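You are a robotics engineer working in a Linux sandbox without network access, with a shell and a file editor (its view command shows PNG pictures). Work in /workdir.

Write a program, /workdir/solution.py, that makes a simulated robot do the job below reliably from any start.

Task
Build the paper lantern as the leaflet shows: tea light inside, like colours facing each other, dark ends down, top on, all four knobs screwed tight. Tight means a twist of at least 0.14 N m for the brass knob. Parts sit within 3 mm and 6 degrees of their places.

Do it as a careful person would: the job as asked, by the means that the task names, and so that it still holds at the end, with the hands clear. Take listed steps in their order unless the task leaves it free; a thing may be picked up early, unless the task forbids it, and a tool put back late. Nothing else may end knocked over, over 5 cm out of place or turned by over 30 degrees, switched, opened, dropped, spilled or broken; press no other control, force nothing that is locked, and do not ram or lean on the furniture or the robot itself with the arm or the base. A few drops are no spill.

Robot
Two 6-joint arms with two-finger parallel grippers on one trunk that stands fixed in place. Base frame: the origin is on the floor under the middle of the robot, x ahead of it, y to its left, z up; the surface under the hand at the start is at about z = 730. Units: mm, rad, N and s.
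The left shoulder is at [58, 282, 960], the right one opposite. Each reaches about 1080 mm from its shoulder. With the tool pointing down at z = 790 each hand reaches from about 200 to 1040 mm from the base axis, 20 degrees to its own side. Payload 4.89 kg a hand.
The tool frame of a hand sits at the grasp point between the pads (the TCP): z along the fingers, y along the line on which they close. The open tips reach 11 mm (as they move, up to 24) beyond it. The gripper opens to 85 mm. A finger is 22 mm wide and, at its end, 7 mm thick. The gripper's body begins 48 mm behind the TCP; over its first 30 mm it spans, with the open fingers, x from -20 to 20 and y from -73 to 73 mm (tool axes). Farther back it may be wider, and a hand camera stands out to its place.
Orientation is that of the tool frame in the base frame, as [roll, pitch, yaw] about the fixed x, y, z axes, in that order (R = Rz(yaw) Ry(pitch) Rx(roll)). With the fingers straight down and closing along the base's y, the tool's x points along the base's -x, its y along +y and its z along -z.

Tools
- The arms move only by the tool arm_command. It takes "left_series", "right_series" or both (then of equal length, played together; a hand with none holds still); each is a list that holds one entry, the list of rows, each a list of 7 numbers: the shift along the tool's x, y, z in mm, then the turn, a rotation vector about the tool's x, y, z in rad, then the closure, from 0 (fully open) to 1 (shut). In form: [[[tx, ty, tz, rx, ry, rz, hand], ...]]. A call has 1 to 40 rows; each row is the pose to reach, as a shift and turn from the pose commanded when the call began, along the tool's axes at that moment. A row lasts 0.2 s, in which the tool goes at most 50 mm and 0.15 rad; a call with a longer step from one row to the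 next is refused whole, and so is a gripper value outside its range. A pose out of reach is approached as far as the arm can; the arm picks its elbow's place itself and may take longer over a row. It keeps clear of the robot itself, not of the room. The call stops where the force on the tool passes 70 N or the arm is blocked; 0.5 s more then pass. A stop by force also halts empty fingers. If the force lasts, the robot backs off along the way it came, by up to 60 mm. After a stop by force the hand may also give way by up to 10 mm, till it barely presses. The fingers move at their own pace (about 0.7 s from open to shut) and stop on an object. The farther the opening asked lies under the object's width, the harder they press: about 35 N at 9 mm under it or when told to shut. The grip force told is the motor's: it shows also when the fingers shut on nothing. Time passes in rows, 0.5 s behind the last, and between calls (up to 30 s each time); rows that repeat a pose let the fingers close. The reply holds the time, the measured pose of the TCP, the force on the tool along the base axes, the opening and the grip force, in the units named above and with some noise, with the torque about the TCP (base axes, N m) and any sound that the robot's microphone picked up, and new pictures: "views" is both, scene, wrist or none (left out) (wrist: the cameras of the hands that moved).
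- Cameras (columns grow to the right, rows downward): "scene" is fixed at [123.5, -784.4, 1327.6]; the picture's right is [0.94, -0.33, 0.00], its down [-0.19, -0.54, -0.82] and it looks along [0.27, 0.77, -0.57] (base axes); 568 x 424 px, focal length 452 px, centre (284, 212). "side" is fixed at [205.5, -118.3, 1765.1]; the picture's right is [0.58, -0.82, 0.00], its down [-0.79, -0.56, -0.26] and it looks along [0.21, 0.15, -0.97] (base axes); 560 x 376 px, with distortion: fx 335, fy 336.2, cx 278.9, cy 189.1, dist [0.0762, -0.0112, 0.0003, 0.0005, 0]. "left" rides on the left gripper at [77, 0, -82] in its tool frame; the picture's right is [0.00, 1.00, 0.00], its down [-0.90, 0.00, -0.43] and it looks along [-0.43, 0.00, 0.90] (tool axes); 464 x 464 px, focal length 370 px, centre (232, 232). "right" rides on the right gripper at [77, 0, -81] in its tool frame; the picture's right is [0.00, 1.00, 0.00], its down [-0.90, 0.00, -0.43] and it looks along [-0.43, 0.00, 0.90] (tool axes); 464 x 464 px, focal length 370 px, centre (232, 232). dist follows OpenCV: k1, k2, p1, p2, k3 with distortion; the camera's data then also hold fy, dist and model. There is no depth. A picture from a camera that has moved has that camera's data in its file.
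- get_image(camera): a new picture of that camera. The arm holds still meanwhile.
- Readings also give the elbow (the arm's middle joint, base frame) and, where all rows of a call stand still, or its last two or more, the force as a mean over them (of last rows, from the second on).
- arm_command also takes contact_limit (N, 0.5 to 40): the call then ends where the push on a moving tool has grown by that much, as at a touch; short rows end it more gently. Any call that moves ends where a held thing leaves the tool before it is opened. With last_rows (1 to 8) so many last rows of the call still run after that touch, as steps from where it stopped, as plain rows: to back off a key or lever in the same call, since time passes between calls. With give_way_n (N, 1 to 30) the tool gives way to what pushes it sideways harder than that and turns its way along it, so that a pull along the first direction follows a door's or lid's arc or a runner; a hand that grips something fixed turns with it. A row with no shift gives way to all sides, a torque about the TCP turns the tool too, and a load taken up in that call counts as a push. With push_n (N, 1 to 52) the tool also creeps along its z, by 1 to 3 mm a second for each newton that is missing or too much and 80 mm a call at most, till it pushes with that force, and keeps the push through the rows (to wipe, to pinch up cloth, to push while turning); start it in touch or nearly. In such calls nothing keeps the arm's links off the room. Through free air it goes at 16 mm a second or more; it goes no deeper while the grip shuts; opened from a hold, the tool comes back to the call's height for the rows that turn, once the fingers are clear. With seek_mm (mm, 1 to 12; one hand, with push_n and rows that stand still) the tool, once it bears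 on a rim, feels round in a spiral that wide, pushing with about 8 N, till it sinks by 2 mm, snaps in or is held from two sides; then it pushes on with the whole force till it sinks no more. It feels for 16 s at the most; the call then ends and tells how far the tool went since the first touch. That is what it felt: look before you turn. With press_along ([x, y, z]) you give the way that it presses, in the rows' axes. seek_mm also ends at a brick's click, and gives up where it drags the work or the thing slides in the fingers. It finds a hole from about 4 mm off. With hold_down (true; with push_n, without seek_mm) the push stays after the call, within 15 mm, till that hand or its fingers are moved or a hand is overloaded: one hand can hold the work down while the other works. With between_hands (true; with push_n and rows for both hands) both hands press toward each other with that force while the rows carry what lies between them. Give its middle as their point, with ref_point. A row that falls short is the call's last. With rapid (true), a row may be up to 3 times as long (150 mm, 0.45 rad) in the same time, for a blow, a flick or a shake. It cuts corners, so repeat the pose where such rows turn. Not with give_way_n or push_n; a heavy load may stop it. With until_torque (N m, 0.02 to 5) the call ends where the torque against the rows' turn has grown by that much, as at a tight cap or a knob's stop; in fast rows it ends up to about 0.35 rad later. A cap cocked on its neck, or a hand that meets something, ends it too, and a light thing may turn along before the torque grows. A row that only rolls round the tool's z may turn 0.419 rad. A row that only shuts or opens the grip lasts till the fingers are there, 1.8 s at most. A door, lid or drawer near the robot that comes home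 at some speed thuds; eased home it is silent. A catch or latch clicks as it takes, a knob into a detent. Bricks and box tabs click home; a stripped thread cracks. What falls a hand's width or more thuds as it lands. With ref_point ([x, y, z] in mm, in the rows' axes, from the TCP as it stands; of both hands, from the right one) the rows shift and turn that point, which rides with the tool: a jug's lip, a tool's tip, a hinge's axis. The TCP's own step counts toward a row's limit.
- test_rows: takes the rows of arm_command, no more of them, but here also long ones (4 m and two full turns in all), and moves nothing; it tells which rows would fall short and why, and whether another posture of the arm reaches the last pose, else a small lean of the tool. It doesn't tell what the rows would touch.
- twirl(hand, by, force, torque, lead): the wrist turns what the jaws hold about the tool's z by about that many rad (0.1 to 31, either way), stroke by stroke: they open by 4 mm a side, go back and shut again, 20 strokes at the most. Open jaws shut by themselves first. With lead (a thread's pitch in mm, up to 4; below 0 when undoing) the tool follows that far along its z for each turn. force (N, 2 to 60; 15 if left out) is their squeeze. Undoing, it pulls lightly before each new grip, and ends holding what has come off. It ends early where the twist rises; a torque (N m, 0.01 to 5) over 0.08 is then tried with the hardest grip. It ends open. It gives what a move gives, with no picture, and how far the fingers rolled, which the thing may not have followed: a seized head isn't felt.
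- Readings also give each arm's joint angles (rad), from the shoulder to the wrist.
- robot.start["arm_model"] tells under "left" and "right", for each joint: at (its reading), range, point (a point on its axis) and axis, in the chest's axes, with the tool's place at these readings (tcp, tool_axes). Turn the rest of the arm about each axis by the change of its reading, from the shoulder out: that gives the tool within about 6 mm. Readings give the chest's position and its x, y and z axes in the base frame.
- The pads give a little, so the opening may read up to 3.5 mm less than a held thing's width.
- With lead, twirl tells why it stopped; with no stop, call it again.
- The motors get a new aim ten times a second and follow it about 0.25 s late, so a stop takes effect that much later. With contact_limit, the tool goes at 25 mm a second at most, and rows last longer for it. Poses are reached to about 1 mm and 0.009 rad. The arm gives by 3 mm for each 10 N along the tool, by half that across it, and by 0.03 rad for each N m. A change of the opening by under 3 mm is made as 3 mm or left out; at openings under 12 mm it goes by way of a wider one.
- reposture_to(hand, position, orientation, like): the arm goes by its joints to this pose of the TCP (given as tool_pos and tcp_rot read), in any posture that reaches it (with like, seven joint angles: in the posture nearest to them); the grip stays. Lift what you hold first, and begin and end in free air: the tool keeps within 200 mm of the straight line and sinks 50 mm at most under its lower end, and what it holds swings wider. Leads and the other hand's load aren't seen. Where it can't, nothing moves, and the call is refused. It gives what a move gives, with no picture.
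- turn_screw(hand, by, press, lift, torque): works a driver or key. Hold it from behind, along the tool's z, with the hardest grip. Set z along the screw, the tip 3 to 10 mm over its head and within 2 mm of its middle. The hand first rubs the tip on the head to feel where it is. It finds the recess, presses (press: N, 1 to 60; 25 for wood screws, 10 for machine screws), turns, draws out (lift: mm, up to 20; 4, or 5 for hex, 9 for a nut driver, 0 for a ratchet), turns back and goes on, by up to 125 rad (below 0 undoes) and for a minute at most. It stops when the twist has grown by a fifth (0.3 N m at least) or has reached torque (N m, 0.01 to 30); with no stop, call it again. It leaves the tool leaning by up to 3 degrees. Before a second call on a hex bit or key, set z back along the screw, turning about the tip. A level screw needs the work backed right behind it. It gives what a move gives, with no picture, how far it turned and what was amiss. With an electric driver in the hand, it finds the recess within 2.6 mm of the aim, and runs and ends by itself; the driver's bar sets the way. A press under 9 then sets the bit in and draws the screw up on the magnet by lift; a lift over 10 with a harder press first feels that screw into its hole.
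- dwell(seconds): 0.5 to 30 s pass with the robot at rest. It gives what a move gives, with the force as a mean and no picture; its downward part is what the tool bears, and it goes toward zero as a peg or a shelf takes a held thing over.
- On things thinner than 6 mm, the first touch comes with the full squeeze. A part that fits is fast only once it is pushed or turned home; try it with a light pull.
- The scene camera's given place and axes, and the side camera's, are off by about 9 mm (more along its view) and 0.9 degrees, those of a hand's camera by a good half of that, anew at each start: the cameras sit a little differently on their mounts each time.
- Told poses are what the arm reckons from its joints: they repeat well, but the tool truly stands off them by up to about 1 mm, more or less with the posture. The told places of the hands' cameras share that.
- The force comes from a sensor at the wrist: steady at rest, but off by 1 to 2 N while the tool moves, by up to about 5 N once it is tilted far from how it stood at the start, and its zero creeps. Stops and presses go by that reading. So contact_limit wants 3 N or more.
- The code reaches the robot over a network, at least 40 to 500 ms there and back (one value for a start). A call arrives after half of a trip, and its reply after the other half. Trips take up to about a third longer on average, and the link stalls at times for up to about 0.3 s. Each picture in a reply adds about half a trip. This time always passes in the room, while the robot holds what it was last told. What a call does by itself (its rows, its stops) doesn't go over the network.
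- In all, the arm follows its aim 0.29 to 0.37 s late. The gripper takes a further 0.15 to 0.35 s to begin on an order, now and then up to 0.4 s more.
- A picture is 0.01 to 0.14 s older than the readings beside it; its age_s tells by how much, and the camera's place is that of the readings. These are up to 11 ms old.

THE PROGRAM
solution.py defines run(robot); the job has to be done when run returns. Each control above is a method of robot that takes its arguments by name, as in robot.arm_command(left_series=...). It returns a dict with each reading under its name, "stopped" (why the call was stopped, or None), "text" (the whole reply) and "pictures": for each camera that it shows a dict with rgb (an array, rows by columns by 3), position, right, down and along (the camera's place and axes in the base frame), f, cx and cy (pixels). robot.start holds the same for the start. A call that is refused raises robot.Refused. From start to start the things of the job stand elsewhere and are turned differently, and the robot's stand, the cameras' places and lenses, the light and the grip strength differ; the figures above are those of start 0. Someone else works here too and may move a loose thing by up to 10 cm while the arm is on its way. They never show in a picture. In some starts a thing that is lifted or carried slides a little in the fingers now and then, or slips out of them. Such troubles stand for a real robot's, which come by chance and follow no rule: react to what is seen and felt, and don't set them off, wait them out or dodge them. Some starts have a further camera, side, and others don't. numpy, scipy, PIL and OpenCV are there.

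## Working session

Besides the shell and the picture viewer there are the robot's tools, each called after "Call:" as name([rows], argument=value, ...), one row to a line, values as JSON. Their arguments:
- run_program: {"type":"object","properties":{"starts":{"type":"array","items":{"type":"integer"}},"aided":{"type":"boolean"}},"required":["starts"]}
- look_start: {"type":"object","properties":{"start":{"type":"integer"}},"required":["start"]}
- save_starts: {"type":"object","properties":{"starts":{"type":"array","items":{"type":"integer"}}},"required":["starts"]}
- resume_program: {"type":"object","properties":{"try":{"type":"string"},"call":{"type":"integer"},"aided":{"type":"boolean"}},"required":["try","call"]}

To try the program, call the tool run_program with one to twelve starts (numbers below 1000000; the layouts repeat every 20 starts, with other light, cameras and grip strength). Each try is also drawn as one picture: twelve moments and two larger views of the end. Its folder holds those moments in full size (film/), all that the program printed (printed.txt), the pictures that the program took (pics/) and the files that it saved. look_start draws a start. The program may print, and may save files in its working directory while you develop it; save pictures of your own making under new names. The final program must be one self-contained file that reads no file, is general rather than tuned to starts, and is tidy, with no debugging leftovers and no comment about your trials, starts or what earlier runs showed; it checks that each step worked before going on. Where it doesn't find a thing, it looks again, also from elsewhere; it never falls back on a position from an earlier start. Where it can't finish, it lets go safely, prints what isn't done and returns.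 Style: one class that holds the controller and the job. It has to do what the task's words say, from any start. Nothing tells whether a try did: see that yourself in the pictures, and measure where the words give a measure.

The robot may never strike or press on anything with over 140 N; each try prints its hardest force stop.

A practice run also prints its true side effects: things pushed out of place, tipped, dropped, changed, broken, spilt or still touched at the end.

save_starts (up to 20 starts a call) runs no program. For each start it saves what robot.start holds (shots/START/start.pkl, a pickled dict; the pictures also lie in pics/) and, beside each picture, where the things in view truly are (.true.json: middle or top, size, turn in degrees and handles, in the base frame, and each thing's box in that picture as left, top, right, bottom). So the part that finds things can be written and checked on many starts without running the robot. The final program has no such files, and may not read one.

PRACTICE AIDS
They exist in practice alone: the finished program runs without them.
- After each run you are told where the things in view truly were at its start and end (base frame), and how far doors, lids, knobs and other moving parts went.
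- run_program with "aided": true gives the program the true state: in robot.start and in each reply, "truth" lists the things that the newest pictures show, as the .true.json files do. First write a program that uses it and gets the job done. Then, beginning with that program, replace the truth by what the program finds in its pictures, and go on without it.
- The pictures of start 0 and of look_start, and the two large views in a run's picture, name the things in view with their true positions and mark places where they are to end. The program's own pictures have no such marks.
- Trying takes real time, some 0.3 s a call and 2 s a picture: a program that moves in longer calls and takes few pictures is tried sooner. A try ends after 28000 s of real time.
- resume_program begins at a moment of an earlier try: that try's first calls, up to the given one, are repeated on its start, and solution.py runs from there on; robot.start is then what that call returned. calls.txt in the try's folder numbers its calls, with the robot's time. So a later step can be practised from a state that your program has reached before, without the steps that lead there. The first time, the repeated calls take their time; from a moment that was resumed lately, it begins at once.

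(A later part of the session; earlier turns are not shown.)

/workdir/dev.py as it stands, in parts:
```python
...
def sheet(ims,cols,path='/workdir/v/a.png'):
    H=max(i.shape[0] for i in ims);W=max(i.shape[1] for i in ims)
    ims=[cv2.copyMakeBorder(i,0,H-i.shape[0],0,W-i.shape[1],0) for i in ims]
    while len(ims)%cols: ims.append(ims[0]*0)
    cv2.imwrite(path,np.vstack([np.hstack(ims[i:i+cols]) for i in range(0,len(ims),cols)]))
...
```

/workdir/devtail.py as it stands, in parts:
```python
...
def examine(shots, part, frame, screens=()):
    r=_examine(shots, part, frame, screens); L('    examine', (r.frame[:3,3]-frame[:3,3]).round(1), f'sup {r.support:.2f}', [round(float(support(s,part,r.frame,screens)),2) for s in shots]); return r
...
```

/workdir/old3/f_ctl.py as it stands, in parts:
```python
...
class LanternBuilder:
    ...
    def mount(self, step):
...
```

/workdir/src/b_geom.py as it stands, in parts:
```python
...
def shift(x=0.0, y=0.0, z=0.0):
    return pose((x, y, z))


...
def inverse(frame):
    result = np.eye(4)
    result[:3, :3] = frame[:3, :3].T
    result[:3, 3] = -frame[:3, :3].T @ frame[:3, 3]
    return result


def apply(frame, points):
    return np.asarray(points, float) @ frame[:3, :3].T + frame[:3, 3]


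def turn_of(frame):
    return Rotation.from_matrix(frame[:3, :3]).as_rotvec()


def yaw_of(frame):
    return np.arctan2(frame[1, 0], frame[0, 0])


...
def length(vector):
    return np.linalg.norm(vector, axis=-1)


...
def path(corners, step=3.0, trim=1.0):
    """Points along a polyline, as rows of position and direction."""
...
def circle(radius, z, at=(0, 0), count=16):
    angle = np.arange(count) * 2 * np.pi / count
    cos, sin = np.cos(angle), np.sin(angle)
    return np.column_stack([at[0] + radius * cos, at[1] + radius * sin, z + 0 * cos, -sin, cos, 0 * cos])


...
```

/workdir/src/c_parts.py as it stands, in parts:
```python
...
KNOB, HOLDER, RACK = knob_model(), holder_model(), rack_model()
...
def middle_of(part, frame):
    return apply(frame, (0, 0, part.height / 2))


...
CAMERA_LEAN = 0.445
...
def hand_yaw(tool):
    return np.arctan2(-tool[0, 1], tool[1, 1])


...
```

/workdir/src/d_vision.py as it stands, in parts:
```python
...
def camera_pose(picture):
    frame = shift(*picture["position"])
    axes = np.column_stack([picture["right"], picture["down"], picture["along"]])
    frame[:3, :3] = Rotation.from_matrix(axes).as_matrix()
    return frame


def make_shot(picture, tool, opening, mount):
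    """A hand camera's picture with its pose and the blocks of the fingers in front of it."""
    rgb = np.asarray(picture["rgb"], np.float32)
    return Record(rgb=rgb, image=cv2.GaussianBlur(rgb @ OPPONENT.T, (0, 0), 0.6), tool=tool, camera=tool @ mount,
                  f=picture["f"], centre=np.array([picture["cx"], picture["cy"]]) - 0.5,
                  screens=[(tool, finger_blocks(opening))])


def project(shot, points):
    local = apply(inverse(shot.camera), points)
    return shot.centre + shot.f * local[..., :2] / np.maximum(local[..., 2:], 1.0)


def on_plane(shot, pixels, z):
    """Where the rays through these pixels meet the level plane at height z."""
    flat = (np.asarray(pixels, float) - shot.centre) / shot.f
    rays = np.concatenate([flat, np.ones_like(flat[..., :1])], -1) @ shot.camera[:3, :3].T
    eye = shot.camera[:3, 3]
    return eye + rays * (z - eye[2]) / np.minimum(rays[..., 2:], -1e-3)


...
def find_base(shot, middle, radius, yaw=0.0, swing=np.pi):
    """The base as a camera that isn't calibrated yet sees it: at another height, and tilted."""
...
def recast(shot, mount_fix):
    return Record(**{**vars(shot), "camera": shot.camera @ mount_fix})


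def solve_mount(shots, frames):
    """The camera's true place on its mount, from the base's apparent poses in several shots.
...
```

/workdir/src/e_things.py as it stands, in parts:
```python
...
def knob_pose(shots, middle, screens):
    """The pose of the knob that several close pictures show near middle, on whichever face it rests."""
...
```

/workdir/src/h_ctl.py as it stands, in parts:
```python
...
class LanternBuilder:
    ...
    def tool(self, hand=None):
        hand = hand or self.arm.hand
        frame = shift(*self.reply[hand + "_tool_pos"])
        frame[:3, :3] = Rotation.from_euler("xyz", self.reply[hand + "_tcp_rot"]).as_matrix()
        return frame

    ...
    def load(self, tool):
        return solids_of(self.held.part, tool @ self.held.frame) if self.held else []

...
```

```bash
cd /workdir && cat > pl.py <<'E'
import sys,glob,json,os,re
from dev import *
def pics(run):
    out=[]
    calls={int(l.split()[0]):(float(l.split()[1]),l.split()[3]) for l in open(f'runs/{run}/calls.txt') if l[0].isdigit()}
    for f in glob.glob(f'runs/{run}/pics/*.json'):
        n,h=os.path.basename(f)[:-5].split('_'); n=int(n)
        if h in('left','right') and n>0: out.append((n,h,f,calls.get(n,(0,''))))
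    return sorted(out)
def shot_of(f):
    j=json.load(open(f)); j['rgb']=cv2.imread(f[:-4]+'png')[:,:,::-1]
    cam=camera_pose(j); mount=shift(77,0,-81.5)
    mount[:3,:3]=np.column_stack([(0,1,0),(-np.cos(CAMERA_LEAN),0,-np.sin(CAMERA_LEAN)),(-np.sin(CAMERA_LEAN),0,np.cos(CAMERA_LEAN))])
    return make_shot(j,cam@inverse(mount),85,mount)
if __name__=='__main__':
    run,a,b=sys.argv[1],int(sys.argv[2]),int(sys.argv[3])
    for n,h,f,c in pics(run):
        if a<=n<=b:
            s=shot_of(f); print(n,h[0],c[0],s.tool[:3,3].round(),'z',s.tool[:3,2].round(2),f'yaw {hand_yaw(s.tool):.2f}','at',on_plane(s,s.centre,741).round()[:2],'d',round(length(on_plane(s,s.centre,741)-s.camera[:3,3])))
E
python3 pl.py 047_start105 389 880
```

```text
393 r 1142.2 [569.  32. 935.] z [-0. -0. -1.] yaw 0.41 at [619.  53.] d 305
407 r 1161.4 [554.  26. 943.] z [ 0. -0. -1.] yaw 0.41 at [607.  49.] d 314
410 r 1162.3 [550.  14. 943.] z [-0. -0. -1.] yaw -0.89 at [586. -31.] d 314
413 r 1163.2 [ 710. -317.  946.] z [-0.43 -0.   -0.9 ] yaw 0.00 at [ 676. -317.] d 312
416 r 1169.2 [ 689. -316.  793.] z [-0. -0. -1.] yaw 0.00 at [ 675. -316.] d 148
419 r 1175.0 [ 670. -326.  792.] z [-0.  0. -1.] yaw -2.10 at [ 677. -314.] d 147
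425 r 1190.4 [ 673. -313.  794.] z [ 0.23 -0.19 -0.96] yaw -0.70 at [ 675. -314.] d 147
429 r 1201.5 [ 677. -315.  801.] z [-0. -0. -1.] yaw -0.00 at [ 668. -315.] d 157
436 r 1212.8 [606. -60. 936.] z [-0.  0. -1.] yaw 0.40 at [656. -38.] d 306
450 r 1241.2 [593. -65. 943.] z [ 0. -0. -1.] yaw 0.41 at [647. -42.] d 314
453 r 1242.2 [590. -77. 943.] z [ 0.  0. -1.] yaw -0.90 at [ 626. -123.] d 314
456 r 1247.4 [ 420. -382.  946.] z [-0.43  0.   -0.9 ] yaw -0.00 at [ 385. -382.] d 312
459 r 1252.4 [ 398. -382.  792.] z [ 0.  0. -1.] yaw -0.00 at [ 385. -382.] d 147
462 r 1257.2 [ 379. -393.  792.] z [-0. -0. -1.] yaw -2.10 at [ 386. -381.] d 147
471 r 1276.8 [ 383. -380.  794.] z [ 0.23 -0.19 -0.96] yaw -0.70 at [ 384. -381.] d 147
474 r 1283.3 [ 428. -367.  789.] z [-0.62 -0.21 -0.75] yaw 0.34 at [ 382. -383.] d 166
488 r 1302.1 [ 618.  -39. 1008.] z [-0.  0. -1.] yaw -0.00 at [707. -39.] d 386
491 r 1316.3 [ 748.   36. 1008.] z [-0.01  0.   -1.  ] yaw -2.10 at [701. -41.] d 386
499 r 1331.2 [581.  64. 971.] z [ 0.22 -0.19 -0.96] yaw -0.71 at [706. -42.] d 387
502 r 1336.2 [ 582. -141.  972.] z [ 0.23  0.19 -0.95] yaw 0.70 at [710. -35.] d 390
505 r 1342.3 [757. -72. 793.] z [-0.  0. -1.] yaw -0.00 at [744. -72.] d 148
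508 r 1350.0 [738. -82. 794.] z [-0. -0. -1.] yaw -2.10 at [745. -71.] d 149
515 r 1364.1 [742. -69. 795.] z [ 0.23 -0.19 -0.96] yaw -0.70 at [745. -71.] d 149
518 r 1369.9 [742. -53. 800.] z [ 0.06 -0.27 -0.96] yaw -1.52 at [745. -59.] d 155
532 r 1395.6 [ 611.  -44. 1009.] z [ 0. -0. -1.] yaw -0.00 at [702. -44.] d 388
535 r 1401.3 [ 742.   31. 1010.] z [-0.  0. -1.] yaw -2.10 at [696. -45.] d 388
543 r 1407.6 [ 576. -147.  972.] z [ 0.23  0.19 -0.95] yaw 0.70 at [704. -39.] d 390
546 r 1418.8 [576.  59. 972.] z [ 0.22 -0.19 -0.96] yaw -0.70 at [703. -47.] d 388
550 r 1423.5 [691. -55. 793.] z [ 0.  0. -1.] yaw -2.10 at [698. -44.] d 148
554 r 1436.0 [695. -47. 794.] z [ 0.23  0.19 -0.95] yaw 0.70 at [696. -46.] d 147
557 r 1443.6 [701. -50. 834.] z [-0.  0. -1.] yaw 2.10 at [697. -44.] d 193
560 r 1448.2 [697. -47. 801.] z [ 0.02  0.04 -1.  ] yaw 0.99 at [693. -53.] d 157
573 r 1476.0 [ 612.  -43. 1009.] z [-0.01  0.   -1.  ] yaw 0.00 at [700. -43.] d 387
576 r 1477.0 [ 742.   32. 1009.] z [-0. -0. -1.] yaw -2.10 at [696. -46.] d 388
584 r 1487.2 [ 577. -146.  972.] z [ 0.22  0.19 -0.96] yaw 0.70 at [703. -39.] d 389
587 r 1500.3 [575.  60. 972.] z [ 0.22 -0.19 -0.96] yaw -0.70 at [702. -47.] d 389
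591 r 1506.2 [650. -42. 928.] z [ 0.  0. -1.] yaw -0.00 at [702. -42.] d 298
594 r 1512.5 [722.  -1. 928.] z [-0.  0. -1.] yaw -2.10 at [696. -45.] d 298
602 r 1525.4 [622.  21. 905.] z [ 0.23 -0.19 -0.95] yaw -0.70 at [703. -47.] d 299
605 r 1530.9 [ 714. -137.  908.] z [-0.12  0.71 -0.7 ] yaw -1.40 at [698. -40.] d 297
608 r 1540.8 [691. -53. 793.] z [-0. -0. -1.] yaw -2.10 at [698. -42.] d 148
612 r 1545.2 [695. -45. 794.] z [ 0.23  0.19 -0.95] yaw 0.70 at [697. -44.] d 147
615 r 1551.0 [701. -48. 834.] z [ 0.  0. -1.] yaw 2.10 at [698. -43.] d 193
618 r 1551.9 [694. -40. 800.] z [ 0.06 -0.03 -1.  ] yaw -0.53 at [689. -37.] d 155
632 r 1584.9 [ 612.  -42. 1010.] z [ 0.  0. -1.] yaw -0.00 at [703. -43.] d 388
635 r 1591.3 [ 742.   31. 1009.] z [-0.01  0.   -1.  ] yaw -2.10 at [695. -46.] d 388
643 r 1604.9 [576.  60. 972.] z [ 0.22 -0.19 -0.96] yaw -0.71 at [703. -47.] d 389
646 r 1617.6 [ 576. -146.  972.] z [ 0.23  0.19 -0.95] yaw 0.70 at [704. -38.] d 390
649 r 1624.3 [696. -47. 790.] z [ 0.23  0.19 -0.96] yaw 0.70 at [695. -49.] d 141
652 r 1630.0 [682. -15. 778.] z [ 0.22 -0.37 -0.9 ] yaw 2.09 at [699. -44.] d 144
656 r 1631.3 [692. -44. 830.] z [-0.  0. -1.] yaw 0.00 at [697. -44.] d 189
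659 r 1632.2 [704. -26. 804.] z [-0.1  -0.25 -0.96] yaw -0.64 at [692. -38.] d 162
673 r 1669.9 [ 610.  -43. 1009.] z [ 0.01 -0.   -1.  ] yaw -0.00 at [701. -44.] d 388
676 r 1672.0 [ 740.   32. 1009.] z [ 0.01 -0.   -1.  ] yaw -2.10 at [696. -47.] d 388
684 r 1687.0 [ 574. -146.  972.] z [ 0.23  0.19 -0.95] yaw 0.70 at [704. -39.] d 390
687 r 1697.6 [575.  60. 971.] z [ 0.23 -0.19 -0.95] yaw -0.70 at [703. -47.] d 389
690 r 1704.4 [690. -32. 790.] z [ 0.  0. -1.] yaw 2.10 at [697. -45.] d 145
693 r 1710.1 [694. -46. 792.] z [ 0.23  0.19 -0.95] yaw 0.70 at [695. -46.] d 144
696 r 1711.1 [692. -39. 832.] z [ 0.  0. -1.] yaw -0.70 at [696. -42.] d 191
699 r 1712.1 [680. -30. 798.] z [ 0.27 -0.2  -0.94] yaw -0.63 at [687. -35.] d 153
712 r 1745.7 [ 611.  -44. 1009.] z [-0.  0. -1.] yaw -0.00 at [700. -43.] d 387
716 r 1752.6 [ 741.   31. 1009.] z [-0.  0. -1.] yaw -2.10 at [695. -47.] d 387
724 r 1765.2 [576.  59. 972.] z [ 0.22 -0.19 -0.96] yaw -0.71 at [702. -49.] d 389
727 r 1772.8 [ 576. -147.  972.] z [ 0.23  0.19 -0.95] yaw 0.70 at [704. -39.] d 390
730 r 1782.8 [687. -55. 793.] z [ 0.  0. -1.] yaw -2.10 at [694. -43.] d 147
734 r 1787.1 [691. -47. 795.] z [ 0.23  0.19 -0.96] yaw 0.70 at [693. -45.] d 148
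737 r 1792.8 [698. -50. 834.] z [ 0.  0. -1.] yaw 2.10 at [695. -44.] d 194
741 r 1794.0 [685. -60. 799.] z [ 0.16  0.26 -0.95] yaw 1.01 at [689. -54.] d 154
754 r 1827.7 [ 612.  -43. 1010.] z [-0.01 -0.   -1.  ] yaw -0.00 at [701. -43.] d 387
757 r 1833.2 [ 742.   32. 1009.] z [-0.01 -0.   -1.  ] yaw -2.10 at [695. -46.] d 388
766 r 1851.6 [ 576. -146.  973.] z [ 0.23  0.19 -0.95] yaw 0.70 at [705. -39.] d 391
769 r 1861.5 [577.  59. 972.] z [ 0.22 -0.19 -0.96] yaw -0.70 at [703. -49.] d 389
772 r 1867.4 [691. -55. 792.] z [ 0. -0. -1.] yaw -2.10 at [698. -43.] d 147
776 r 1873.3 [695. -46. 794.] z [ 0.23  0.19 -0.95] yaw 0.70 at [697. -45.] d 147
779 r 1874.4 [701. -49. 833.] z [-0.  0. -1.] yaw 2.10 at [698. -44.] d 192
784 r 1879.7 [681. -37. 803.] z [ 0.25 -0.1  -0.96] yaw 0.99 at [693. -50.] d 162
797 r 1911.4 [ 612.  -44. 1009.] z [-0. -0. -1.] yaw 0.00 at [701. -44.] d 387
800 r 1915.4 [ 742.   31. 1010.] z [-0.  0. -1.] yaw -2.10 at [696. -45.] d 388
808 r 1937.5 [ 576. -146.  972.] z [ 0.23  0.19 -0.96] yaw 0.70 at [703. -38.] d 389
811 r 1944.3 [575.  59. 972.] z [ 0.22 -0.19 -0.96] yaw -0.70 at [701. -48.] d 389
815 r 1950.2 [692. -54. 793.] z [-0.  0. -1.] yaw -2.10 at [698. -43.] d 148
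819 r 1951.7 [695. -45. 795.] z [ 0.23  0.19 -0.95] yaw 0.70 at [697. -43.] d 148
822 r 1956.4 [701. -49. 834.] z [ 0.  0. -1.] yaw 2.10 at [698. -43.] d 193
825 r 1960.9 [695. -41. 801.] z [ 0.05 -0.03 -1.  ] yaw -0.64 at [690. -37.] d 156
838 r 1980.4 [ 612.  -43. 1009.] z [ 0. -0. -1.] yaw 0.00 at [703. -44.] d 388
841 r 1985.2 [ 742.   32. 1009.] z [-0.01 -0.   -1.  ] yaw -2.10 at [695. -46.] d 387
849 r 2005.3 [576.  60. 972.] z [ 0.23 -0.19 -0.95] yaw -0.70 at [704. -47.] d 389
852 r 2010.9 [ 576. -146.  972.] z [ 0.23  0.19 -0.95] yaw 0.70 at [705. -38.] d 390
855 r 2012.0 [692. -30. 789.] z [ 0. -0. -1.] yaw 2.10 at [700. -43.] d 144
858 r 2012.9 [696. -44. 791.] z [ 0.23  0.19 -0.96] yaw 0.70 at [696. -44.] d 144
861 r 2017.6 [693. -36. 830.] z [ 0.  0. -1.] yaw -0.70 at [697. -39.] d 189
865 r 2023.5 [686. -28. 799.] z [ 0.18 -0.18 -0.97] yaw -0.78 at [689. -31.] d 153
878 r 2217.9 [ 612.  -43. 1010.] z [-0.  0. -1.] yaw 0.00 at [701. -42.] d 388
```

```bash
cd /workdir && cat > q1.py <<'E'
from pl import *
def calib(run,hand):
    P=[p for p in pics(run) if p[1]==hand][:7]
    S=[shot_of(p[2]) for p in P]
    rough=find_base(S[0],on_plane(S[0],S[0].centre,730),280)
    fr=[find_base(s,rough[:3,3],35,yaw_of(rough),0.08) for s in S[1:]]
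    fix,base,sup=solve_mount(S[1:],fr); return fix,base,sup
def groups(run,a,b,fix):
    out=[];cur=[]
    for n,h,f,c in pics(run):
        if not a<=n<=b: continue
        s=recast(shot_of(f),fix); s.n=n; s.t=c[0]; d=length(on_plane(s,s.centre,741)-s.camera[:3,3])
        if d<260: cur.append(s)
        else:
            if len(cur)>=3: out.append(cur)
            cur=[]
    if len(cur)>=3: out.append(cur)
    return out
if __name__=='__main__':
    run=sys.argv[1]; a,b=int(sys.argv[2]),int(sys.argv[3])
    fix,base,sup=calib(run,'right'); print(base[:3,3],np.round(sup,2),fix[:3,3],turn_of(fix))
    ims=[]
    for g in groups(run,a,b,fix)[:int(sys.argv[4])]:
        m=on_plane(g[0],g[0].centre,base[2,3]+10.5)
        f=knob_pose(g[:3],m,())
        e=examine(g,KNOB,f) if len(g)>3 else None
        tilt=np.degrees(np.arccos(f[2,2]))
        print(g[0].n,g[0].t,middle_of(KNOB,f).round(1),f'tilt {tilt:.0f} az {np.degrees(np.arctan2(f[1,2],f[0,2])):.0f}','grasp z',g[-1].tool[:3,2].round(2),f'yaw {hand_yaw(g[-1].tool):.2f}', 'axis.toolz',round(f[:3,2]@g[-1].tool[:3,2],2),'axis.tooly',round(f[:3,2]@g[-1].tool[:3,1],2), e and round(e.support,2))
        for s in g[:4]:
            c=project(s,middle_of(KNOB,f)); im=cv2.resize(cv2.getRectSubPix(s.rgb[:,:,::-1].copy(),(80,80),tuple(map(float,c))),None,fx=2,fy=2,interpolation=cv2.INTER_CUBIC).clip(0,255).astype(np.uint8)
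            p=(project(s,apply(f,[(0,0,0),(0,0,21.5)]))-c)*2+79.5
            cv2.circle(im,tuple(int(v) for v in p[0]),3,(0,0,255),-1); cv2.circle(im,tuple(int(v) for v in p[1]),3,(0,255,0),-1)
            cv2.putText(im,str(s.n),(2,12),0,0.45,(255,255,255)); ims.append(im)
        while len(ims)%4: ims.append(ims[0]*0)
    sheet(ims,8)
E
python3 q1.py 047_start105 450 880 12
```

```text
[517.867 -44.164 728.125] [0.9  0.97 0.95 0.94 0.96 0.94] [-0.19  -9.173 -6.459] [ 0.006  0.008 -0.006]
459 1252.4 [ 386.4 -381.9  739.2] tilt 87 az 20 grasp z [-0.62 -0.21 -0.75] yaw 0.34 axis.toolz -0.7 axis.tooly 0.02 0.64
505 1342.3 [745.3 -70.6 739.4] tilt 121 az 91 grasp z [ 0.06 -0.27 -0.96] yaw -1.52 axis.toolz 0.27 axis.tooly 0.01 0.64
550 1423.5 [697.5 -44.9 739. ] tilt 88 az 59 grasp z [ 0.02  0.04 -1.  ] yaw 0.99 axis.toolz 0.0 axis.tooly 0.04 0.7
608 1540.8 [697.4 -42.2 738.6] tilt 87 az -28 grasp z [ 0.06 -0.03 -1.  ] yaw -0.53 axis.toolz 0.02 axis.tooly 0.04 0.64
649 1624.3 [697.8 -42.5 738. ] tilt 86 az -35 grasp z [-0.1  -0.25 -0.96] yaw -0.64 axis.toolz -0.01 axis.tooly 0.01 0.57
690 1704.4 [696.8 -42.5 738.6] tilt 87 az -36 grasp z [ 0.27 -0.2  -0.94] yaw -0.63 axis.toolz 0.29 axis.tooly 0.01 0.68
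730 1782.8 [693.9 -43.9 738.8] tilt 88 az 59 grasp z [ 0.16  0.26 -0.95] yaw 1.01 axis.toolz 0.27 axis.tooly 0.03 0.71
772 1867.4 [697.6 -44.  739.3] tilt 87 az 61 grasp z [ 0.25 -0.1  -0.96] yaw 0.99 axis.toolz -0.01 axis.tooly 0.06 0.64
815 1950.2 [697.5 -42.9 738.7] tilt 88 az -30 grasp z [ 0.05 -0.03 -1.  ] yaw -0.64 axis.toolz 0.02 axis.tooly 0.11 0.63
855 2012.0 [698.  -39.5 738.5] tilt 86 az -31 grasp z [ 0.18 -0.18 -0.97] yaw -0.78 axis.toolz 0.18 axis.tooly 0.25 0.73
```

View /workdir/v/a.png

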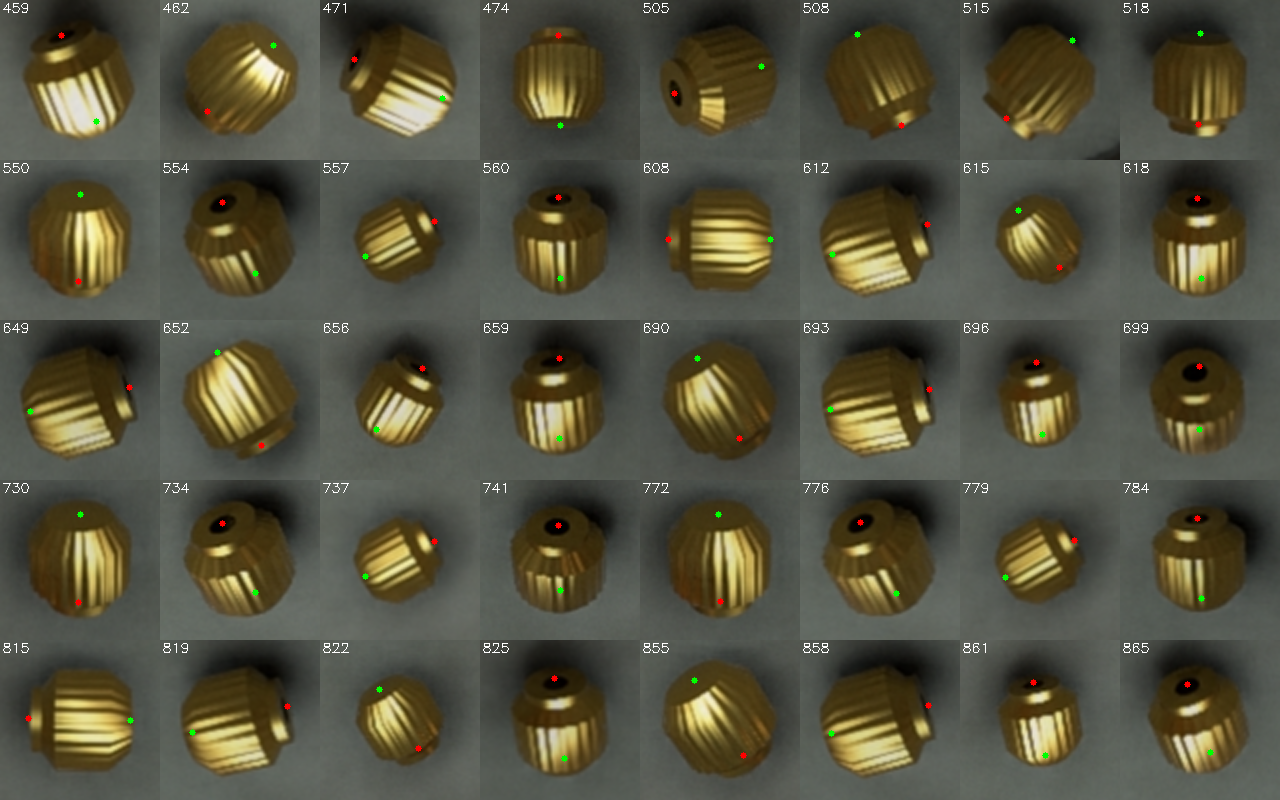

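```bash
cd /workdir && sed -n '388,394p;863,880p' runs/047_start105/calls.txt | tr '\n' ';'; echo; python3 q1.py 047_start105 880 3000 40
```

```text
388 1123.6 s twirl;389 1135.5 s twirl;390 1137.6 s arm_command;391 1139.8 s arm_command;392 1140.1 s test_rows;393 1142.2 s arm_command;394 1142.5 s get_image;863 2021.8 s arm_command;864 2022.1 s get_image;865 2023.5 s arm_command;866 2026.6 s arm_command;867 2027.6 s arm_command;868 2029.8 s arm_command;869 2032.3 s arm_command;870 2036.6 s arm_command;871 2036.9 s get_image;872 2038.7 s arm_command;873 2045.3 s arm_command;874 2074.8 s twirl;875 2137.3 s twirl;876 2204.4 s twirl;877 2216.3 s twirl;878 2217.9 s arm_command;879 2220.2 s arm_command;880 2220.5 s test_rows;
[517.867 -44.164 728.125] [0.9  0.97 0.95 0.94 0.96 0.94] [-0.19  -9.173 -6.459] [ 0.006  0.008 -0.006]
915 2287.9 [ 434.  -429.5  738.7] tilt 0 az 0 grasp z [ 0.  0. -1.] yaw -0.00 axis.toolz -1.0 axis.tooly 0.0 0.75
963 2381.4 [697.2 -44.9 739. ] tilt 88 az 60 grasp z [ 0.02  0.05 -1.  ] yaw 1.01 axis.toolz 0.01 axis.tooly 0.03 0.72
1004 2464.6 [696.6 -42.6 738.5] tilt 87 az -29 grasp z [ 0.04 -0.02 -1.  ] yaw -0.53 axis.toolz -0.01 axis.tooly 0.03 0.62
1045 2547.4 [695.8 -41.4 738.4] tilt 87 az -30 grasp z [ 0.25 -0.18 -0.95] yaw -0.64 axis.toolz 0.25 axis.tooly 0.11 0.68
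1085 2625.3 [697.2 -43.5 739.1] tilt 88 az 62 grasp z [-0.09 -0.15 -0.98] yaw 1.05 axis.toolz -0.22 axis.tooly 0.03 0.62
1127 2724.0 [698.3 -44.8 738.4] tilt 88 az 123 grasp z [ 0.37 -0.57 -0.73] yaw -0.99 axis.toolz -0.7 axis.tooly 0.0 0.7
1162 2796.8 [697.7 -44.1 738.6] tilt 86 az 121 grasp z [ 0.35 -0.59 -0.73] yaw 2.11 axis.toolz -0.73 axis.tooly 0.0 0.63
1196 2865.4 [698.2 -44.6 738.4] tilt 90 az 121 grasp z [ 0.36 -0.6  -0.71] yaw -1.03 axis.toolz -0.7 axis.tooly 0.0 0.6
1231 2939.5 [698.1 -44.8 738.7] tilt 89 az 123 grasp z [ 0.36 -0.6  -0.72] yaw 2.10 axis.toolz -0.71 axis.tooly 0.04 0.64
1265 2998.2 [698.1 -44.7 738.4] tilt 90 az 121 grasp z [ 0.13 -0.21 -0.97] yaw -1.01 axis.toolz -0.25 axis.tooly 0.02 0.65
1306 3076.8 [676.6  11.1 738.5] tilt 87 az 150 grasp z [ 0.18 -0.11 -0.98] yaw -0.54 axis.toolz -0.26 axis.tooly -0.01 0.74
1345 3151.9 [676.7  10.6 738.7] tilt 86 az 150 grasp z [-0.05  0.03 -1.  ] yaw -0.53 axis.toolz -0.01 axis.tooly -0.01 0.82
1389 3232.7 [676.3  10.3 738.5] tilt 86 az 151 grasp z [ 0.17 -0.09 -0.98] yaw -0.51 axis.toolz -0.26 axis.tooly -0.01 0.74
1428 3311.6 [676.6  10.4 738.7] tilt 86 az 151 grasp z [-0.05  0.03 -1.  ] yaw -0.52 axis.toolz -0.01 axis.tooly -0.02 0.82
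1470 3399.0 [676.9  10.7 738.3] tilt 87 az 150 grasp z [ 0.13 -0.22 -0.97] yaw -1.05 axis.toolz -0.28 axis.tooly -0.51 0.72
1510 3491.3 [675.6  11.9 738.6] tilt 84 az -174 grasp z [-0.06 -0.27 -0.96] yaw 0.09 axis.toolz -0.01 axis.tooly -0.04 0.79
1549 3572.0 [678.6  12.1 738.6] tilt 87 az 150 grasp z [ 0.18 -0.18 -0.97] yaw -0.79 axis.toolz -0.3 axis.tooly -0.26 0.74
1589 3641.5 [675.7  11.1 738.3] tilt 87 az 148 grasp z [ 0.  0. -1.] yaw -0.78 axis.toolz -0.05 axis.tooly -0.22 0.78
1628 3719.3 [677.4  10.5 738.5] tilt 88 az 160 grasp z [ 0.07 -0.25 -0.97] yaw -1.31 axis.toolz -0.19 axis.tooly -0.82 0.7
1695 3843.7 [675.2  10.9 738.4] tilt 86 az -162 grasp z [-0.  0. -1.] yaw -1.31 axis.toolz -0.06 axis.tooly -1.0 0.69
1736 3931.4 [675.7  12.  738.4] tilt 90 az -118 grasp z [-0. -0. -1.] yaw -2.06 axis.toolz -0.0 axis.tooly 0.01 0.7
1778 4009.1 [676.   10.8 738.6] tilt 88 az -30 grasp z [-0.12 -0.23 -0.97] yaw -0.54 axis.toolz -0.02 axis.tooly 0.0 0.63
1817 4072.8 [675.   12.5 738.4] tilt 87 az -29 grasp z [ 0.04 -0.02 -1.  ] yaw -0.52 axis.toolz -0.01 axis.tooly 0.02 0.71
1860 4151.9 [674.5  11.2 738.9] tilt 87 az -29 grasp z [ 0.26 -0.15 -0.95] yaw -0.52 axis.toolz 0.25 axis.tooly 0.01 0.73
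1902 0 [675.2  11.6 738.5] tilt 87 az -30 grasp z [-0.09 -0.25 -0.97] yaw -0.56 axis.toolz 0.0 axis.tooly 0.01 0.72
1945 0 [675.7  10.5 739. ] tilt 90 az -31 grasp z [-0.  0. -1.] yaw 1.57 axis.toolz -0.01 axis.tooly -0.86 0.69
```

```bash
cd /workdir && python3 - <<'E'
import pickle,glob,numpy as np
np.set_printoptions(precision=3,suppress=True)
f=sorted(glob.glob('shots/*/start.pkl'))[0]
s=pickle.load(open(f,'rb')); print(f, s['right_tool_pos'], s['right_joint angles'])
for h in ('right','left'):
    m=s['arm_model'][h]
    print(h, m if not isinstance(m,dict) else {k:v for k,v in m.items() if k!='joints'})
    for j in (m['joints'] if isinstance(m,dict) and 'joints' in m else []): print('  ',j)
E
for s in 100 101 102 103 104 106 107 108 109; do (python3 q1.py 047_start$s 330 3000 40 2>&1 | sed "s/^/$s /" | cut -c1-120 > v/q$s.txt) & done; wait; cat v/q10[0-9].txt
```

```text
shots/0/start.pkl [503.2, -246.7, 1078.8] [0.087, -0.07, 0.0, 1.803, 1.73, 1.571, 0.087]
right {'at': [0.08709, -0.07034, 0.0, 1.80258, 1.73049, 1.57027, 0.08692], 'range': [[-2.96706, 2.96706], [-1.65806, 1.95477], [0.0, 0.0], [0.03491, 2.86234], [-1.15192, 4.76475], [-2.96706, 2.96706], [-3.05433, 3.05433]], 'point': [[60.0, -420.0, 0.0], [48.0, -282.5, 0.0], [48.0, -282.5, 0.0], [29.6, -415.6, 423.9], [415.1, -382.0, 360.9], [404.0, -255.5, 360.9], [503.5, -246.7, 260.7]], 'axis': [[0.0, 0.0, 1.0], [-0.0869, 0.9962, 0.0], [0.0, 0.0, 0.0], [-0.0869, 0.9962, 0.0], [0.0869, -0.9962, 0.0], [-0.9962, -0.0869, 0.0018], [-0.0019, 0.0003, -1.0]], 'slides': [False, False, False, False, False, False, False], 'tcp': [503.2, -246.7, 118.7], 'tool_axes': [[-1.0, -0.0002, 0.0019], [-0.0002, 1.0, 0.0003], [-0.0019, 0.0003, -1.0]]}
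left {'at': [0.01571, 0.19251, 0.0, 1.63572, 1.82928, 1.57062, 0.01606], 'range': [[-2.96706, 2.96706], [-1.65806, 1.95477], [0.0, 0.0], [0.03491, 2.86234], [-1.15192, 4.76475], [-2.96706, 2.96706], [-3.05433, 3.05433]], 'point': [[60.0, 420.0, 0.0], [57.8, 282.0, 0.0], [57.8, 282.0, 0.0], [141.2, 411.7, 417.2], [520.2, 405.8, 317.4], [518.2, 278.8, 317.4], [618.3, 277.2, 217.5]], 'axis': [[0.0, 0.0, -1.0], [0.0157, 0.9999, 0.0], [0.0, 0.0, 0.0], [0.0157, 0.9999, 0.0], [-0.0157, -0.9999, 0.0], [0.9999, -0.0157, 0.0011], [-0.0011, 0.0002, 1.0]], 'slides': [False, False, False, False, False, False, False], 'tcp': [618.5, 277.2, 75.4], 'tool_axes': [[-1.0, -0.0004, -0.0011], [-0.0004, 1.0, -0.0002], [0.0011, -0.0002, -1.0]]}
100 [368.888 -22.168 728.837] [0.98 0.95 0.94 0.96 0.96 0.97] [-2.385  1.413  2.446] [0.008 0.002 0.003]
100 382 872.0 [ 338.1 -197.   747.7] tilt 0 az 0 grasp z [ 0.  0. -1.] yaw 0.00 axis.toolz -1.0 axis.tooly 0.0 0.75
100 448 1139.0 [ 545.1 -250.1  740.1] tilt 0 az 0 grasp z [ 0. -0. -1.] yaw -0.00 axis.toolz -1.0 axis.tooly -0.0 0.76
100 495 1184.5 [ 225.4 -326.   739.2] tilt 0 az 0 grasp z [-0.5  -0.   -0.87] yaw -0.00 axis.toolz -0.87 axis.tooly -0.0
100 567 1451.5 [520.9 -82.8 739.8] tilt 0 az 0 grasp z [ 0.  0. -1.] yaw 0.52 axis.toolz -1.0 axis.tooly -0.0 0.77
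100 618 1490.5 [ 239.1 -392.9  737.4] tilt 0 az 0 grasp z [-0.5   0.   -0.86] yaw -0.00 axis.toolz -0.86 axis.tooly 0.0 
100 698 1809.5 [520. -83. 740.] tilt 0 az 0 grasp z [ 0. -0. -1.] yaw 0.53 axis.toolz -1.0 axis.tooly -0.0 0.76
100 736 0 [519.9 -83.2 740.1] tilt 0 az 0 grasp z [ 0.  0. -1.] yaw 0.78 axis.toolz -1.0 axis.tooly -0.0 0.77
101 [434.614  -2.142 728.159] [0.98 0.97 0.97 0.96 0.98 0.96] [-0.836 -9.391  1.471] [ 0.003 -0.005 -0.001]
101 374 920.9 [ 367.7 -158.6  746.8] tilt 0 az 0 grasp z [-0.  0. -1.] yaw 0.00 axis.toolz -1.0 axis.tooly 0.0 0.69
101 416 1180.8 [ 297.3 -230.1  738.9] tilt 0 az 0 grasp z [-0.  0. -1.] yaw -0.00 axis.toolz -1.0 axis.tooly 0.0 0.72
101 481 1439.7 [ 389.1 -395.1  738.8] tilt 0 az 0 grasp z [-0. -0. -1.] yaw -0.00 axis.toolz -1.0 axis.tooly -0.0 0.74
101 526 0 [ 490.6 -395.4  738.6] tilt 0 az 0 grasp z [-0. -0. -1.] yaw 0.00 axis.toolz -1.0 axis.tooly -0.0 0.72
102 [427.471  -4.286 728.722] [0.98 0.97 0.98 0.97 0.97 0.96] [1.953 0.022 8.754] [-0.003 -0.001 -0.007]
102 371 931.5 [ 374.4 -155.   747.6] tilt 0 az 0 grasp z [-0.  0. -1.] yaw 0.00 axis.toolz -1.0 axis.tooly 0.0 0.76
102 417 1193.0 [ 575.3 -240.1  739.4] tilt 0 az 0 grasp z [ 0.  0. -1.] yaw 0.00 axis.toolz -1.0 axis.tooly 0.0 0.72
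102 475 1440.1 [ 303.6 -272.7  739.4] tilt 0 az 0 grasp z [-0.  0. -1.] yaw 0.00 axis.toolz -1.0 axis.tooly 0.0 0.76
102 523 0 [ 356.4 -383.4  739.2] tilt 0 az 0 grasp z [ 0.   -0.01 -1.  ] yaw 0.00 axis.toolz -1.0 axis.tooly -0.01 0.77
103 [469.585 -63.466 729.053] [0.98 0.95 0.96 0.95 0.95 0.96] [ 1.624  0.291 -0.185] [-0.008  0.001 -0.001]
103 424 1013.1 [ 425.8 -254.1  747.6] tilt 0 az 0 grasp z [-0. -0. -1.] yaw -0.00 axis.toolz -1.0 axis.tooly -0.0 0.7
103 469 1248.0 [ 638.6 -358.4  739.8] tilt 0 az 0 grasp z [ 0.  0. -1.] yaw -0.00 axis.toolz -1.0 axis.tooly 0.0 0.68
103 511 1485.2 [ 353.1 -454.1  739.7] tilt 0 az 0 grasp z [-0.  0. -1.] yaw -0.00 axis.toolz -1.0 axis.tooly 0.0 0.72
103 559 0 [ 420.  -512.7  739.8] tilt 0 az 0 grasp z [ 0.  0. -1.] yaw -0.00 axis.toolz -1.0 axis.tooly 0.0 0.77
104 [463.325  74.377 728.916] [0.95 0.97 0.94 0.94 0.96 0.92] [-0.843  4.442 -1.813] [0.008 0.007 0.006]
104 382 872.5 [433.6 -94.  747.9] tilt 0 az 0 grasp z [ 0.  0. -1.] yaw 0.00 axis.toolz -1.0 axis.tooly 0.0 0.71
104 428 1119.1 [ 649.2 -175.8  740.1] tilt 0 az 0 grasp z [ 0.  0. -1.] yaw 0.78 axis.toolz -1.0 axis.tooly -0.0 0.74
104 471 1198.1 [ 637.4 -207.6  739.8] tilt 86 az -165 grasp z [ 0.63  0.17 -0.76] yaw 0.26 axis.toolz -0.7 axis.tooly 0.
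104 513 1441.9 [643.2  14.6 740. ] tilt 0 az 0 grasp z [-0. -0. -1.] yaw 0.26 axis.toolz -1.0 axis.tooly -0.0 0.69
104 553 0 [ 641.8 -298.2  740.2] tilt 0 az 0 grasp z [-0. -0. -1.] yaw -0.00 axis.toolz -1.0 axis.tooly -0.0 0.72
106 [382.803 -63.797 728.15 ] [0.97 0.96 0.96 0.96 0.97 0.96] [-7.018  1.844 -3.254] [-0.01   0.005 -0.012]
106 405 956.9 [ 324.9 -254.6  746.6] tilt 0 az 0 grasp z [ 0. -0. -1.] yaw 0.00 axis.toolz -1.0 axis.tooly -0.0 0.72
106 450 1187.1 [ 594.  -306.6  738.7] tilt 0 az 0 grasp z [ 0. -0. -1.] yaw 0.00 axis.toolz -1.0 axis.tooly -0.0 0.72
106 509 1207.2 [ 249.7 -386.5  738.9] tilt 0 az 0 grasp z [-0.35 -0.35 -0.87] yaw -2.36 axis.toolz -0.87 axis.tooly -0.0
106 602 1531.7 [ 565.5 -183.6  738.8] tilt 0 az 0 grasp z [-0.  0. -1.] yaw -0.00 axis.toolz -1.0 axis.tooly 0.0 0.73
106 645 0 [ 423.9 -486.9  738.9] tilt 0 az 0 grasp z [ 0. -0. -1.] yaw -0.01 axis.toolz -1.0 axis.tooly -0.0 0.78
107 [518.782   0.196 728.   ] [0.92 0.95 0.94 0.92 0.93 0.93] [ 3.21  -1.918 -7.051] [-0.006 -0.003  0.007]
107 372 890.9 [ 474.5 -155.6  746.6] tilt 0 az 0 grasp z [ 0. -0. -1.] yaw 0.26 axis.toolz -1.0 axis.tooly -0.0 0.73
107 412 1121.4 [ 388.3 -253.2  738.3] tilt 0 az 0 grasp z [ 0.  0. -1.] yaw -0.00 axis.toolz -1.0 axis.tooly 0.0 0.71
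107 458 1358.2 [ 769.  -211.4  738.7] tilt 0 az 0 grasp z [-0.  0. -1.] yaw 0.00 axis.toolz -1.0 axis.tooly 0.0 0.7
107 499 0 [ 444.  -381.2  738.4] tilt 0 az 0 grasp z [ 0. -0. -1.] yaw -0.00 axis.toolz -1.0 axis.tooly -0.0 0.72
108 [432.372  32.804 728.206] [0.94 0.97 0.97 0.96 0.97 0.96] [-0.715 -1.662 11.654] [ 0.004 -0.004  0.007]
108 940 1870.8 [ 374.6 -154.6  746.8] tilt 0 az 0 grasp z [-0.  0. -1.] yaw 0.00 axis.toolz -1.0 axis.tooly 0.0 0.71
108 985 2153.9 [ 297.7 -241.2  738.9] tilt 0 az 0 grasp z [-0.  0. -1.] yaw -0.00 axis.toolz -1.0 axis.tooly 0.0 0.73
108 1029 2333.2 [ 581.2 -259.8  738.6] tilt 0 az 0 grasp z [ 0.  0. -1.] yaw -0.00 axis.toolz -1.0 axis.tooly 0.0 0.71
108 1082 2384.1 [ 279.6 -344.   738.7] tilt 0 az 0 grasp z [-0.5   0.   -0.87] yaw -0.00 axis.toolz -0.87 axis.tooly 0.0
108 1158 0 [ 612.7 -310.9  738.5] tilt 0 az 0 grasp z [-0.  0. -1.] yaw 0.00 axis.toolz -1.0 axis.tooly 0.0 0.74
109 [422.25   15.084 728.247] [0.91 0.94 0.94 0.92 0.92 0.9 ] [-0.175  0.721  7.595] [ 0.001 -0.007  0.007]
109 365 878.6 [ 375.  -154.9  746.7] tilt 0 az 0 grasp z [-0. -0. -1.] yaw 0.00 axis.toolz -1.0 axis.tooly -0.0 0.7
109 417 1124.3 [ 286.5 -214.7  738.8] tilt 0 az 0 grasp z [-0.  0. -1.] yaw -0.00 axis.toolz -1.0 axis.tooly 0.0 0.7
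109 464 1366.0 [ 586.2 -224.2  738.8] tilt 0 az 0 grasp z [-0. -0. -1.] yaw -0.00 axis.toolz -1.0 axis.tooly -0.0 0.68
109 506 0 [ 533.9 -314.   746.8] tilt 0 az 0 grasp z [-0. -0. -1.] yaw 0.00 axis.toolz -1.0 axis.tooly -0.0 0.69
```

```bash
cd /workdir && python3 pl.py 047_start104 0 375 | awk '$2=="l"' | cut -c1-110 | awk 'NR<=12 || NR>=13' | head -50
```

```text
5 l 8.7 [ 535.   -0. 1088.] z [-0.43  0.   -0.91] yaw -0.00 at [502.  -0.] d 454
8 l 11.3 [498.  74. 963.] z [-0.43  0.   -0.9 ] yaw -0.00 at [464.  75.] d 329
12 l 19.4 [460.  27. 960.] z [-0. -0. -1.] yaw 1.50 at [464.  93.] d 333
15 l 22.0 [416. 144. 960.] z [-0. -0. -1.] yaw -0.00 at [482. 144.] d 333
19 l 24.6 [354.  74. 950.] z [ 0.29  0.   -0.96] yaw 0.00 at [499.  75.] d 358
22 l 28.8 [416.   5. 960.] z [ 0.  0. -1.] yaw 0.00 at [484.   5.] d 333
26 l 34.9 [461. 122. 960.] z [-0.  0. -1.] yaw -1.50 at [465.  56.] d 333
29 l 40.1 [ 498.  299. 1087.] z [-0.43 -0.   -0.9 ] yaw 0.00 at [464. 299.] d 452
33 l 48.8 [436. 309. 991.] z [ 0.05  0.01 -1.  ] yaw 0.04 at [532. 315.] d 373
37 l 56.3 [ 668.   74. 1087.] z [-0.43 -0.   -0.9 ] yaw -0.00 at [635.  73.] d 453
41 l 60.1 [ 237.   74. 1040.] z [-0.1   0.   -0.99] yaw 0.00 at [308.  75.] d 412
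224 l 407.0 [462. 309. 989.] z [-0.43  0.   -0.9 ] yaw -0.00 at [428. 309.] d 355
227 l 412.1 [506. 311. 990.] z [-0.43  0.   -0.9 ] yaw -0.00 at [473. 311.] d 355
231 l 425.1 [472. 311. 877.] z [ 0.  0. -1.] yaw -1.53 at [473. 285.] d 241
238 l 442.7 [539.  94. 990.] z [ 0. -0. -1.] yaw -1.30 at [561.  15.] d 367
249 l 457.9 [512.  85. 932.] z [ 0. -0. -1.] yaw -1.30 at [526.  34.] d 302
253 l 465.9 [513.  86. 932.] z [ 0.  0. -1.] yaw -0.01 at [567.  86.] d 302
256 l 471.1 [551. 313. 989.] z [-0.43 -0.   -0.9 ] yaw 0.00 at [517. 313.] d 355
259 l 483.9 [517. 313. 876.] z [-0.  0. -1.] yaw -1.53 at [518. 287.] d 240
267 l 498.8 [443. 149. 990.] z [-0.01 -0.   -1.  ] yaw 0.26 at [519. 169.] d 366
278 l 514.3 [451. 123. 932.] z [ 0.  0. -1.] yaw 0.27 at [503. 137.] d 302
281 l 518.8 [451. 121. 931.] z [-0. -0. -1.] yaw -1.03 at [478.  75.] d 301
284 l 523.2 [596. 315. 989.] z [-0.43  0.   -0.9 ] yaw -0.00 at [562. 315.] d 355
287 l 529.4 [561. 314. 877.] z [ 0. -0. -1.] yaw -1.53 at [563. 287.] d 241
295 l 550.0 [389.  53. 990.] z [-0.  0. -1.] yaw -1.31 at [410. -24.] d 366
306 l 571.9 [415.  60. 931.] z [ 0. -0. -1.] yaw -1.31 at [429.   9.] d 301
309 l 575.7 [416.  61. 931.] z [ 0.  0. -1.] yaw -0.01 at [470.  61.] d 301
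312 l 582.1 [ 450.   62. 1087.] z [-0.43 -0.   -0.9 ] yaw 0.00 at [416.  61.] d 452
315 l 587.1 [ 454.   -0. 1087.] z [-0.43 -0.   -0.9 ] yaw 0.00 at [421.  -1.] d 453
318 l 594.5 [450.  58. 989.] z [-0.43 -0.   -0.9 ] yaw 0.00 at [417.  58.] d 354
322 l 606.2 [ 455.  220. 1087.] z [-0.43 -0.   -0.9 ] yaw 0.00 at [421. 219.] d 453
325 l 610.0 [461. 310. 989.] z [-0.43 -0.   -0.9 ] yaw 0.00 at [427. 309.] d 355
328 l 612.1 [426. 309. 876.] z [-0.  0. -1.] yaw -1.53 at [427. 283.] d 240
335 l 624.5 [483.  -0. 990.] z [ 0.  0. -1.] yaw 0.26 at [562.  21.] d 367
346 l 633.2 [478.  26. 932.] z [ 0. -0. -1.] yaw 0.26 at [529.  40.] d 302
349 l 639.6 [477.  25. 932.] z [ 0. -0. -1.] yaw -1.03 at [505. -21.] d 302
352 l 644.8 [680. 103. 947.] z [-0.43  0.   -0.9 ] yaw -0.00 at [647. 103.] d 313
356 l 651.5 [646. 102. 819.] z [ 0.  0. -1.] yaw -1.46 at [646. 104.] d 176
363 l 758.9 [471.  45. 940.] z [ 0.  0. -1.] yaw -1.30 at [487. -10.] d 311
371 l 857.1 [466.  65. 960.] z [ 0.  0. -1.] yaw -1.31 at [485.   1.] d 334
375 l 864.5 [474.  75. 960.] z [-0. -0. -1.] yaw -0.01 at [540.  74.] d 333
```

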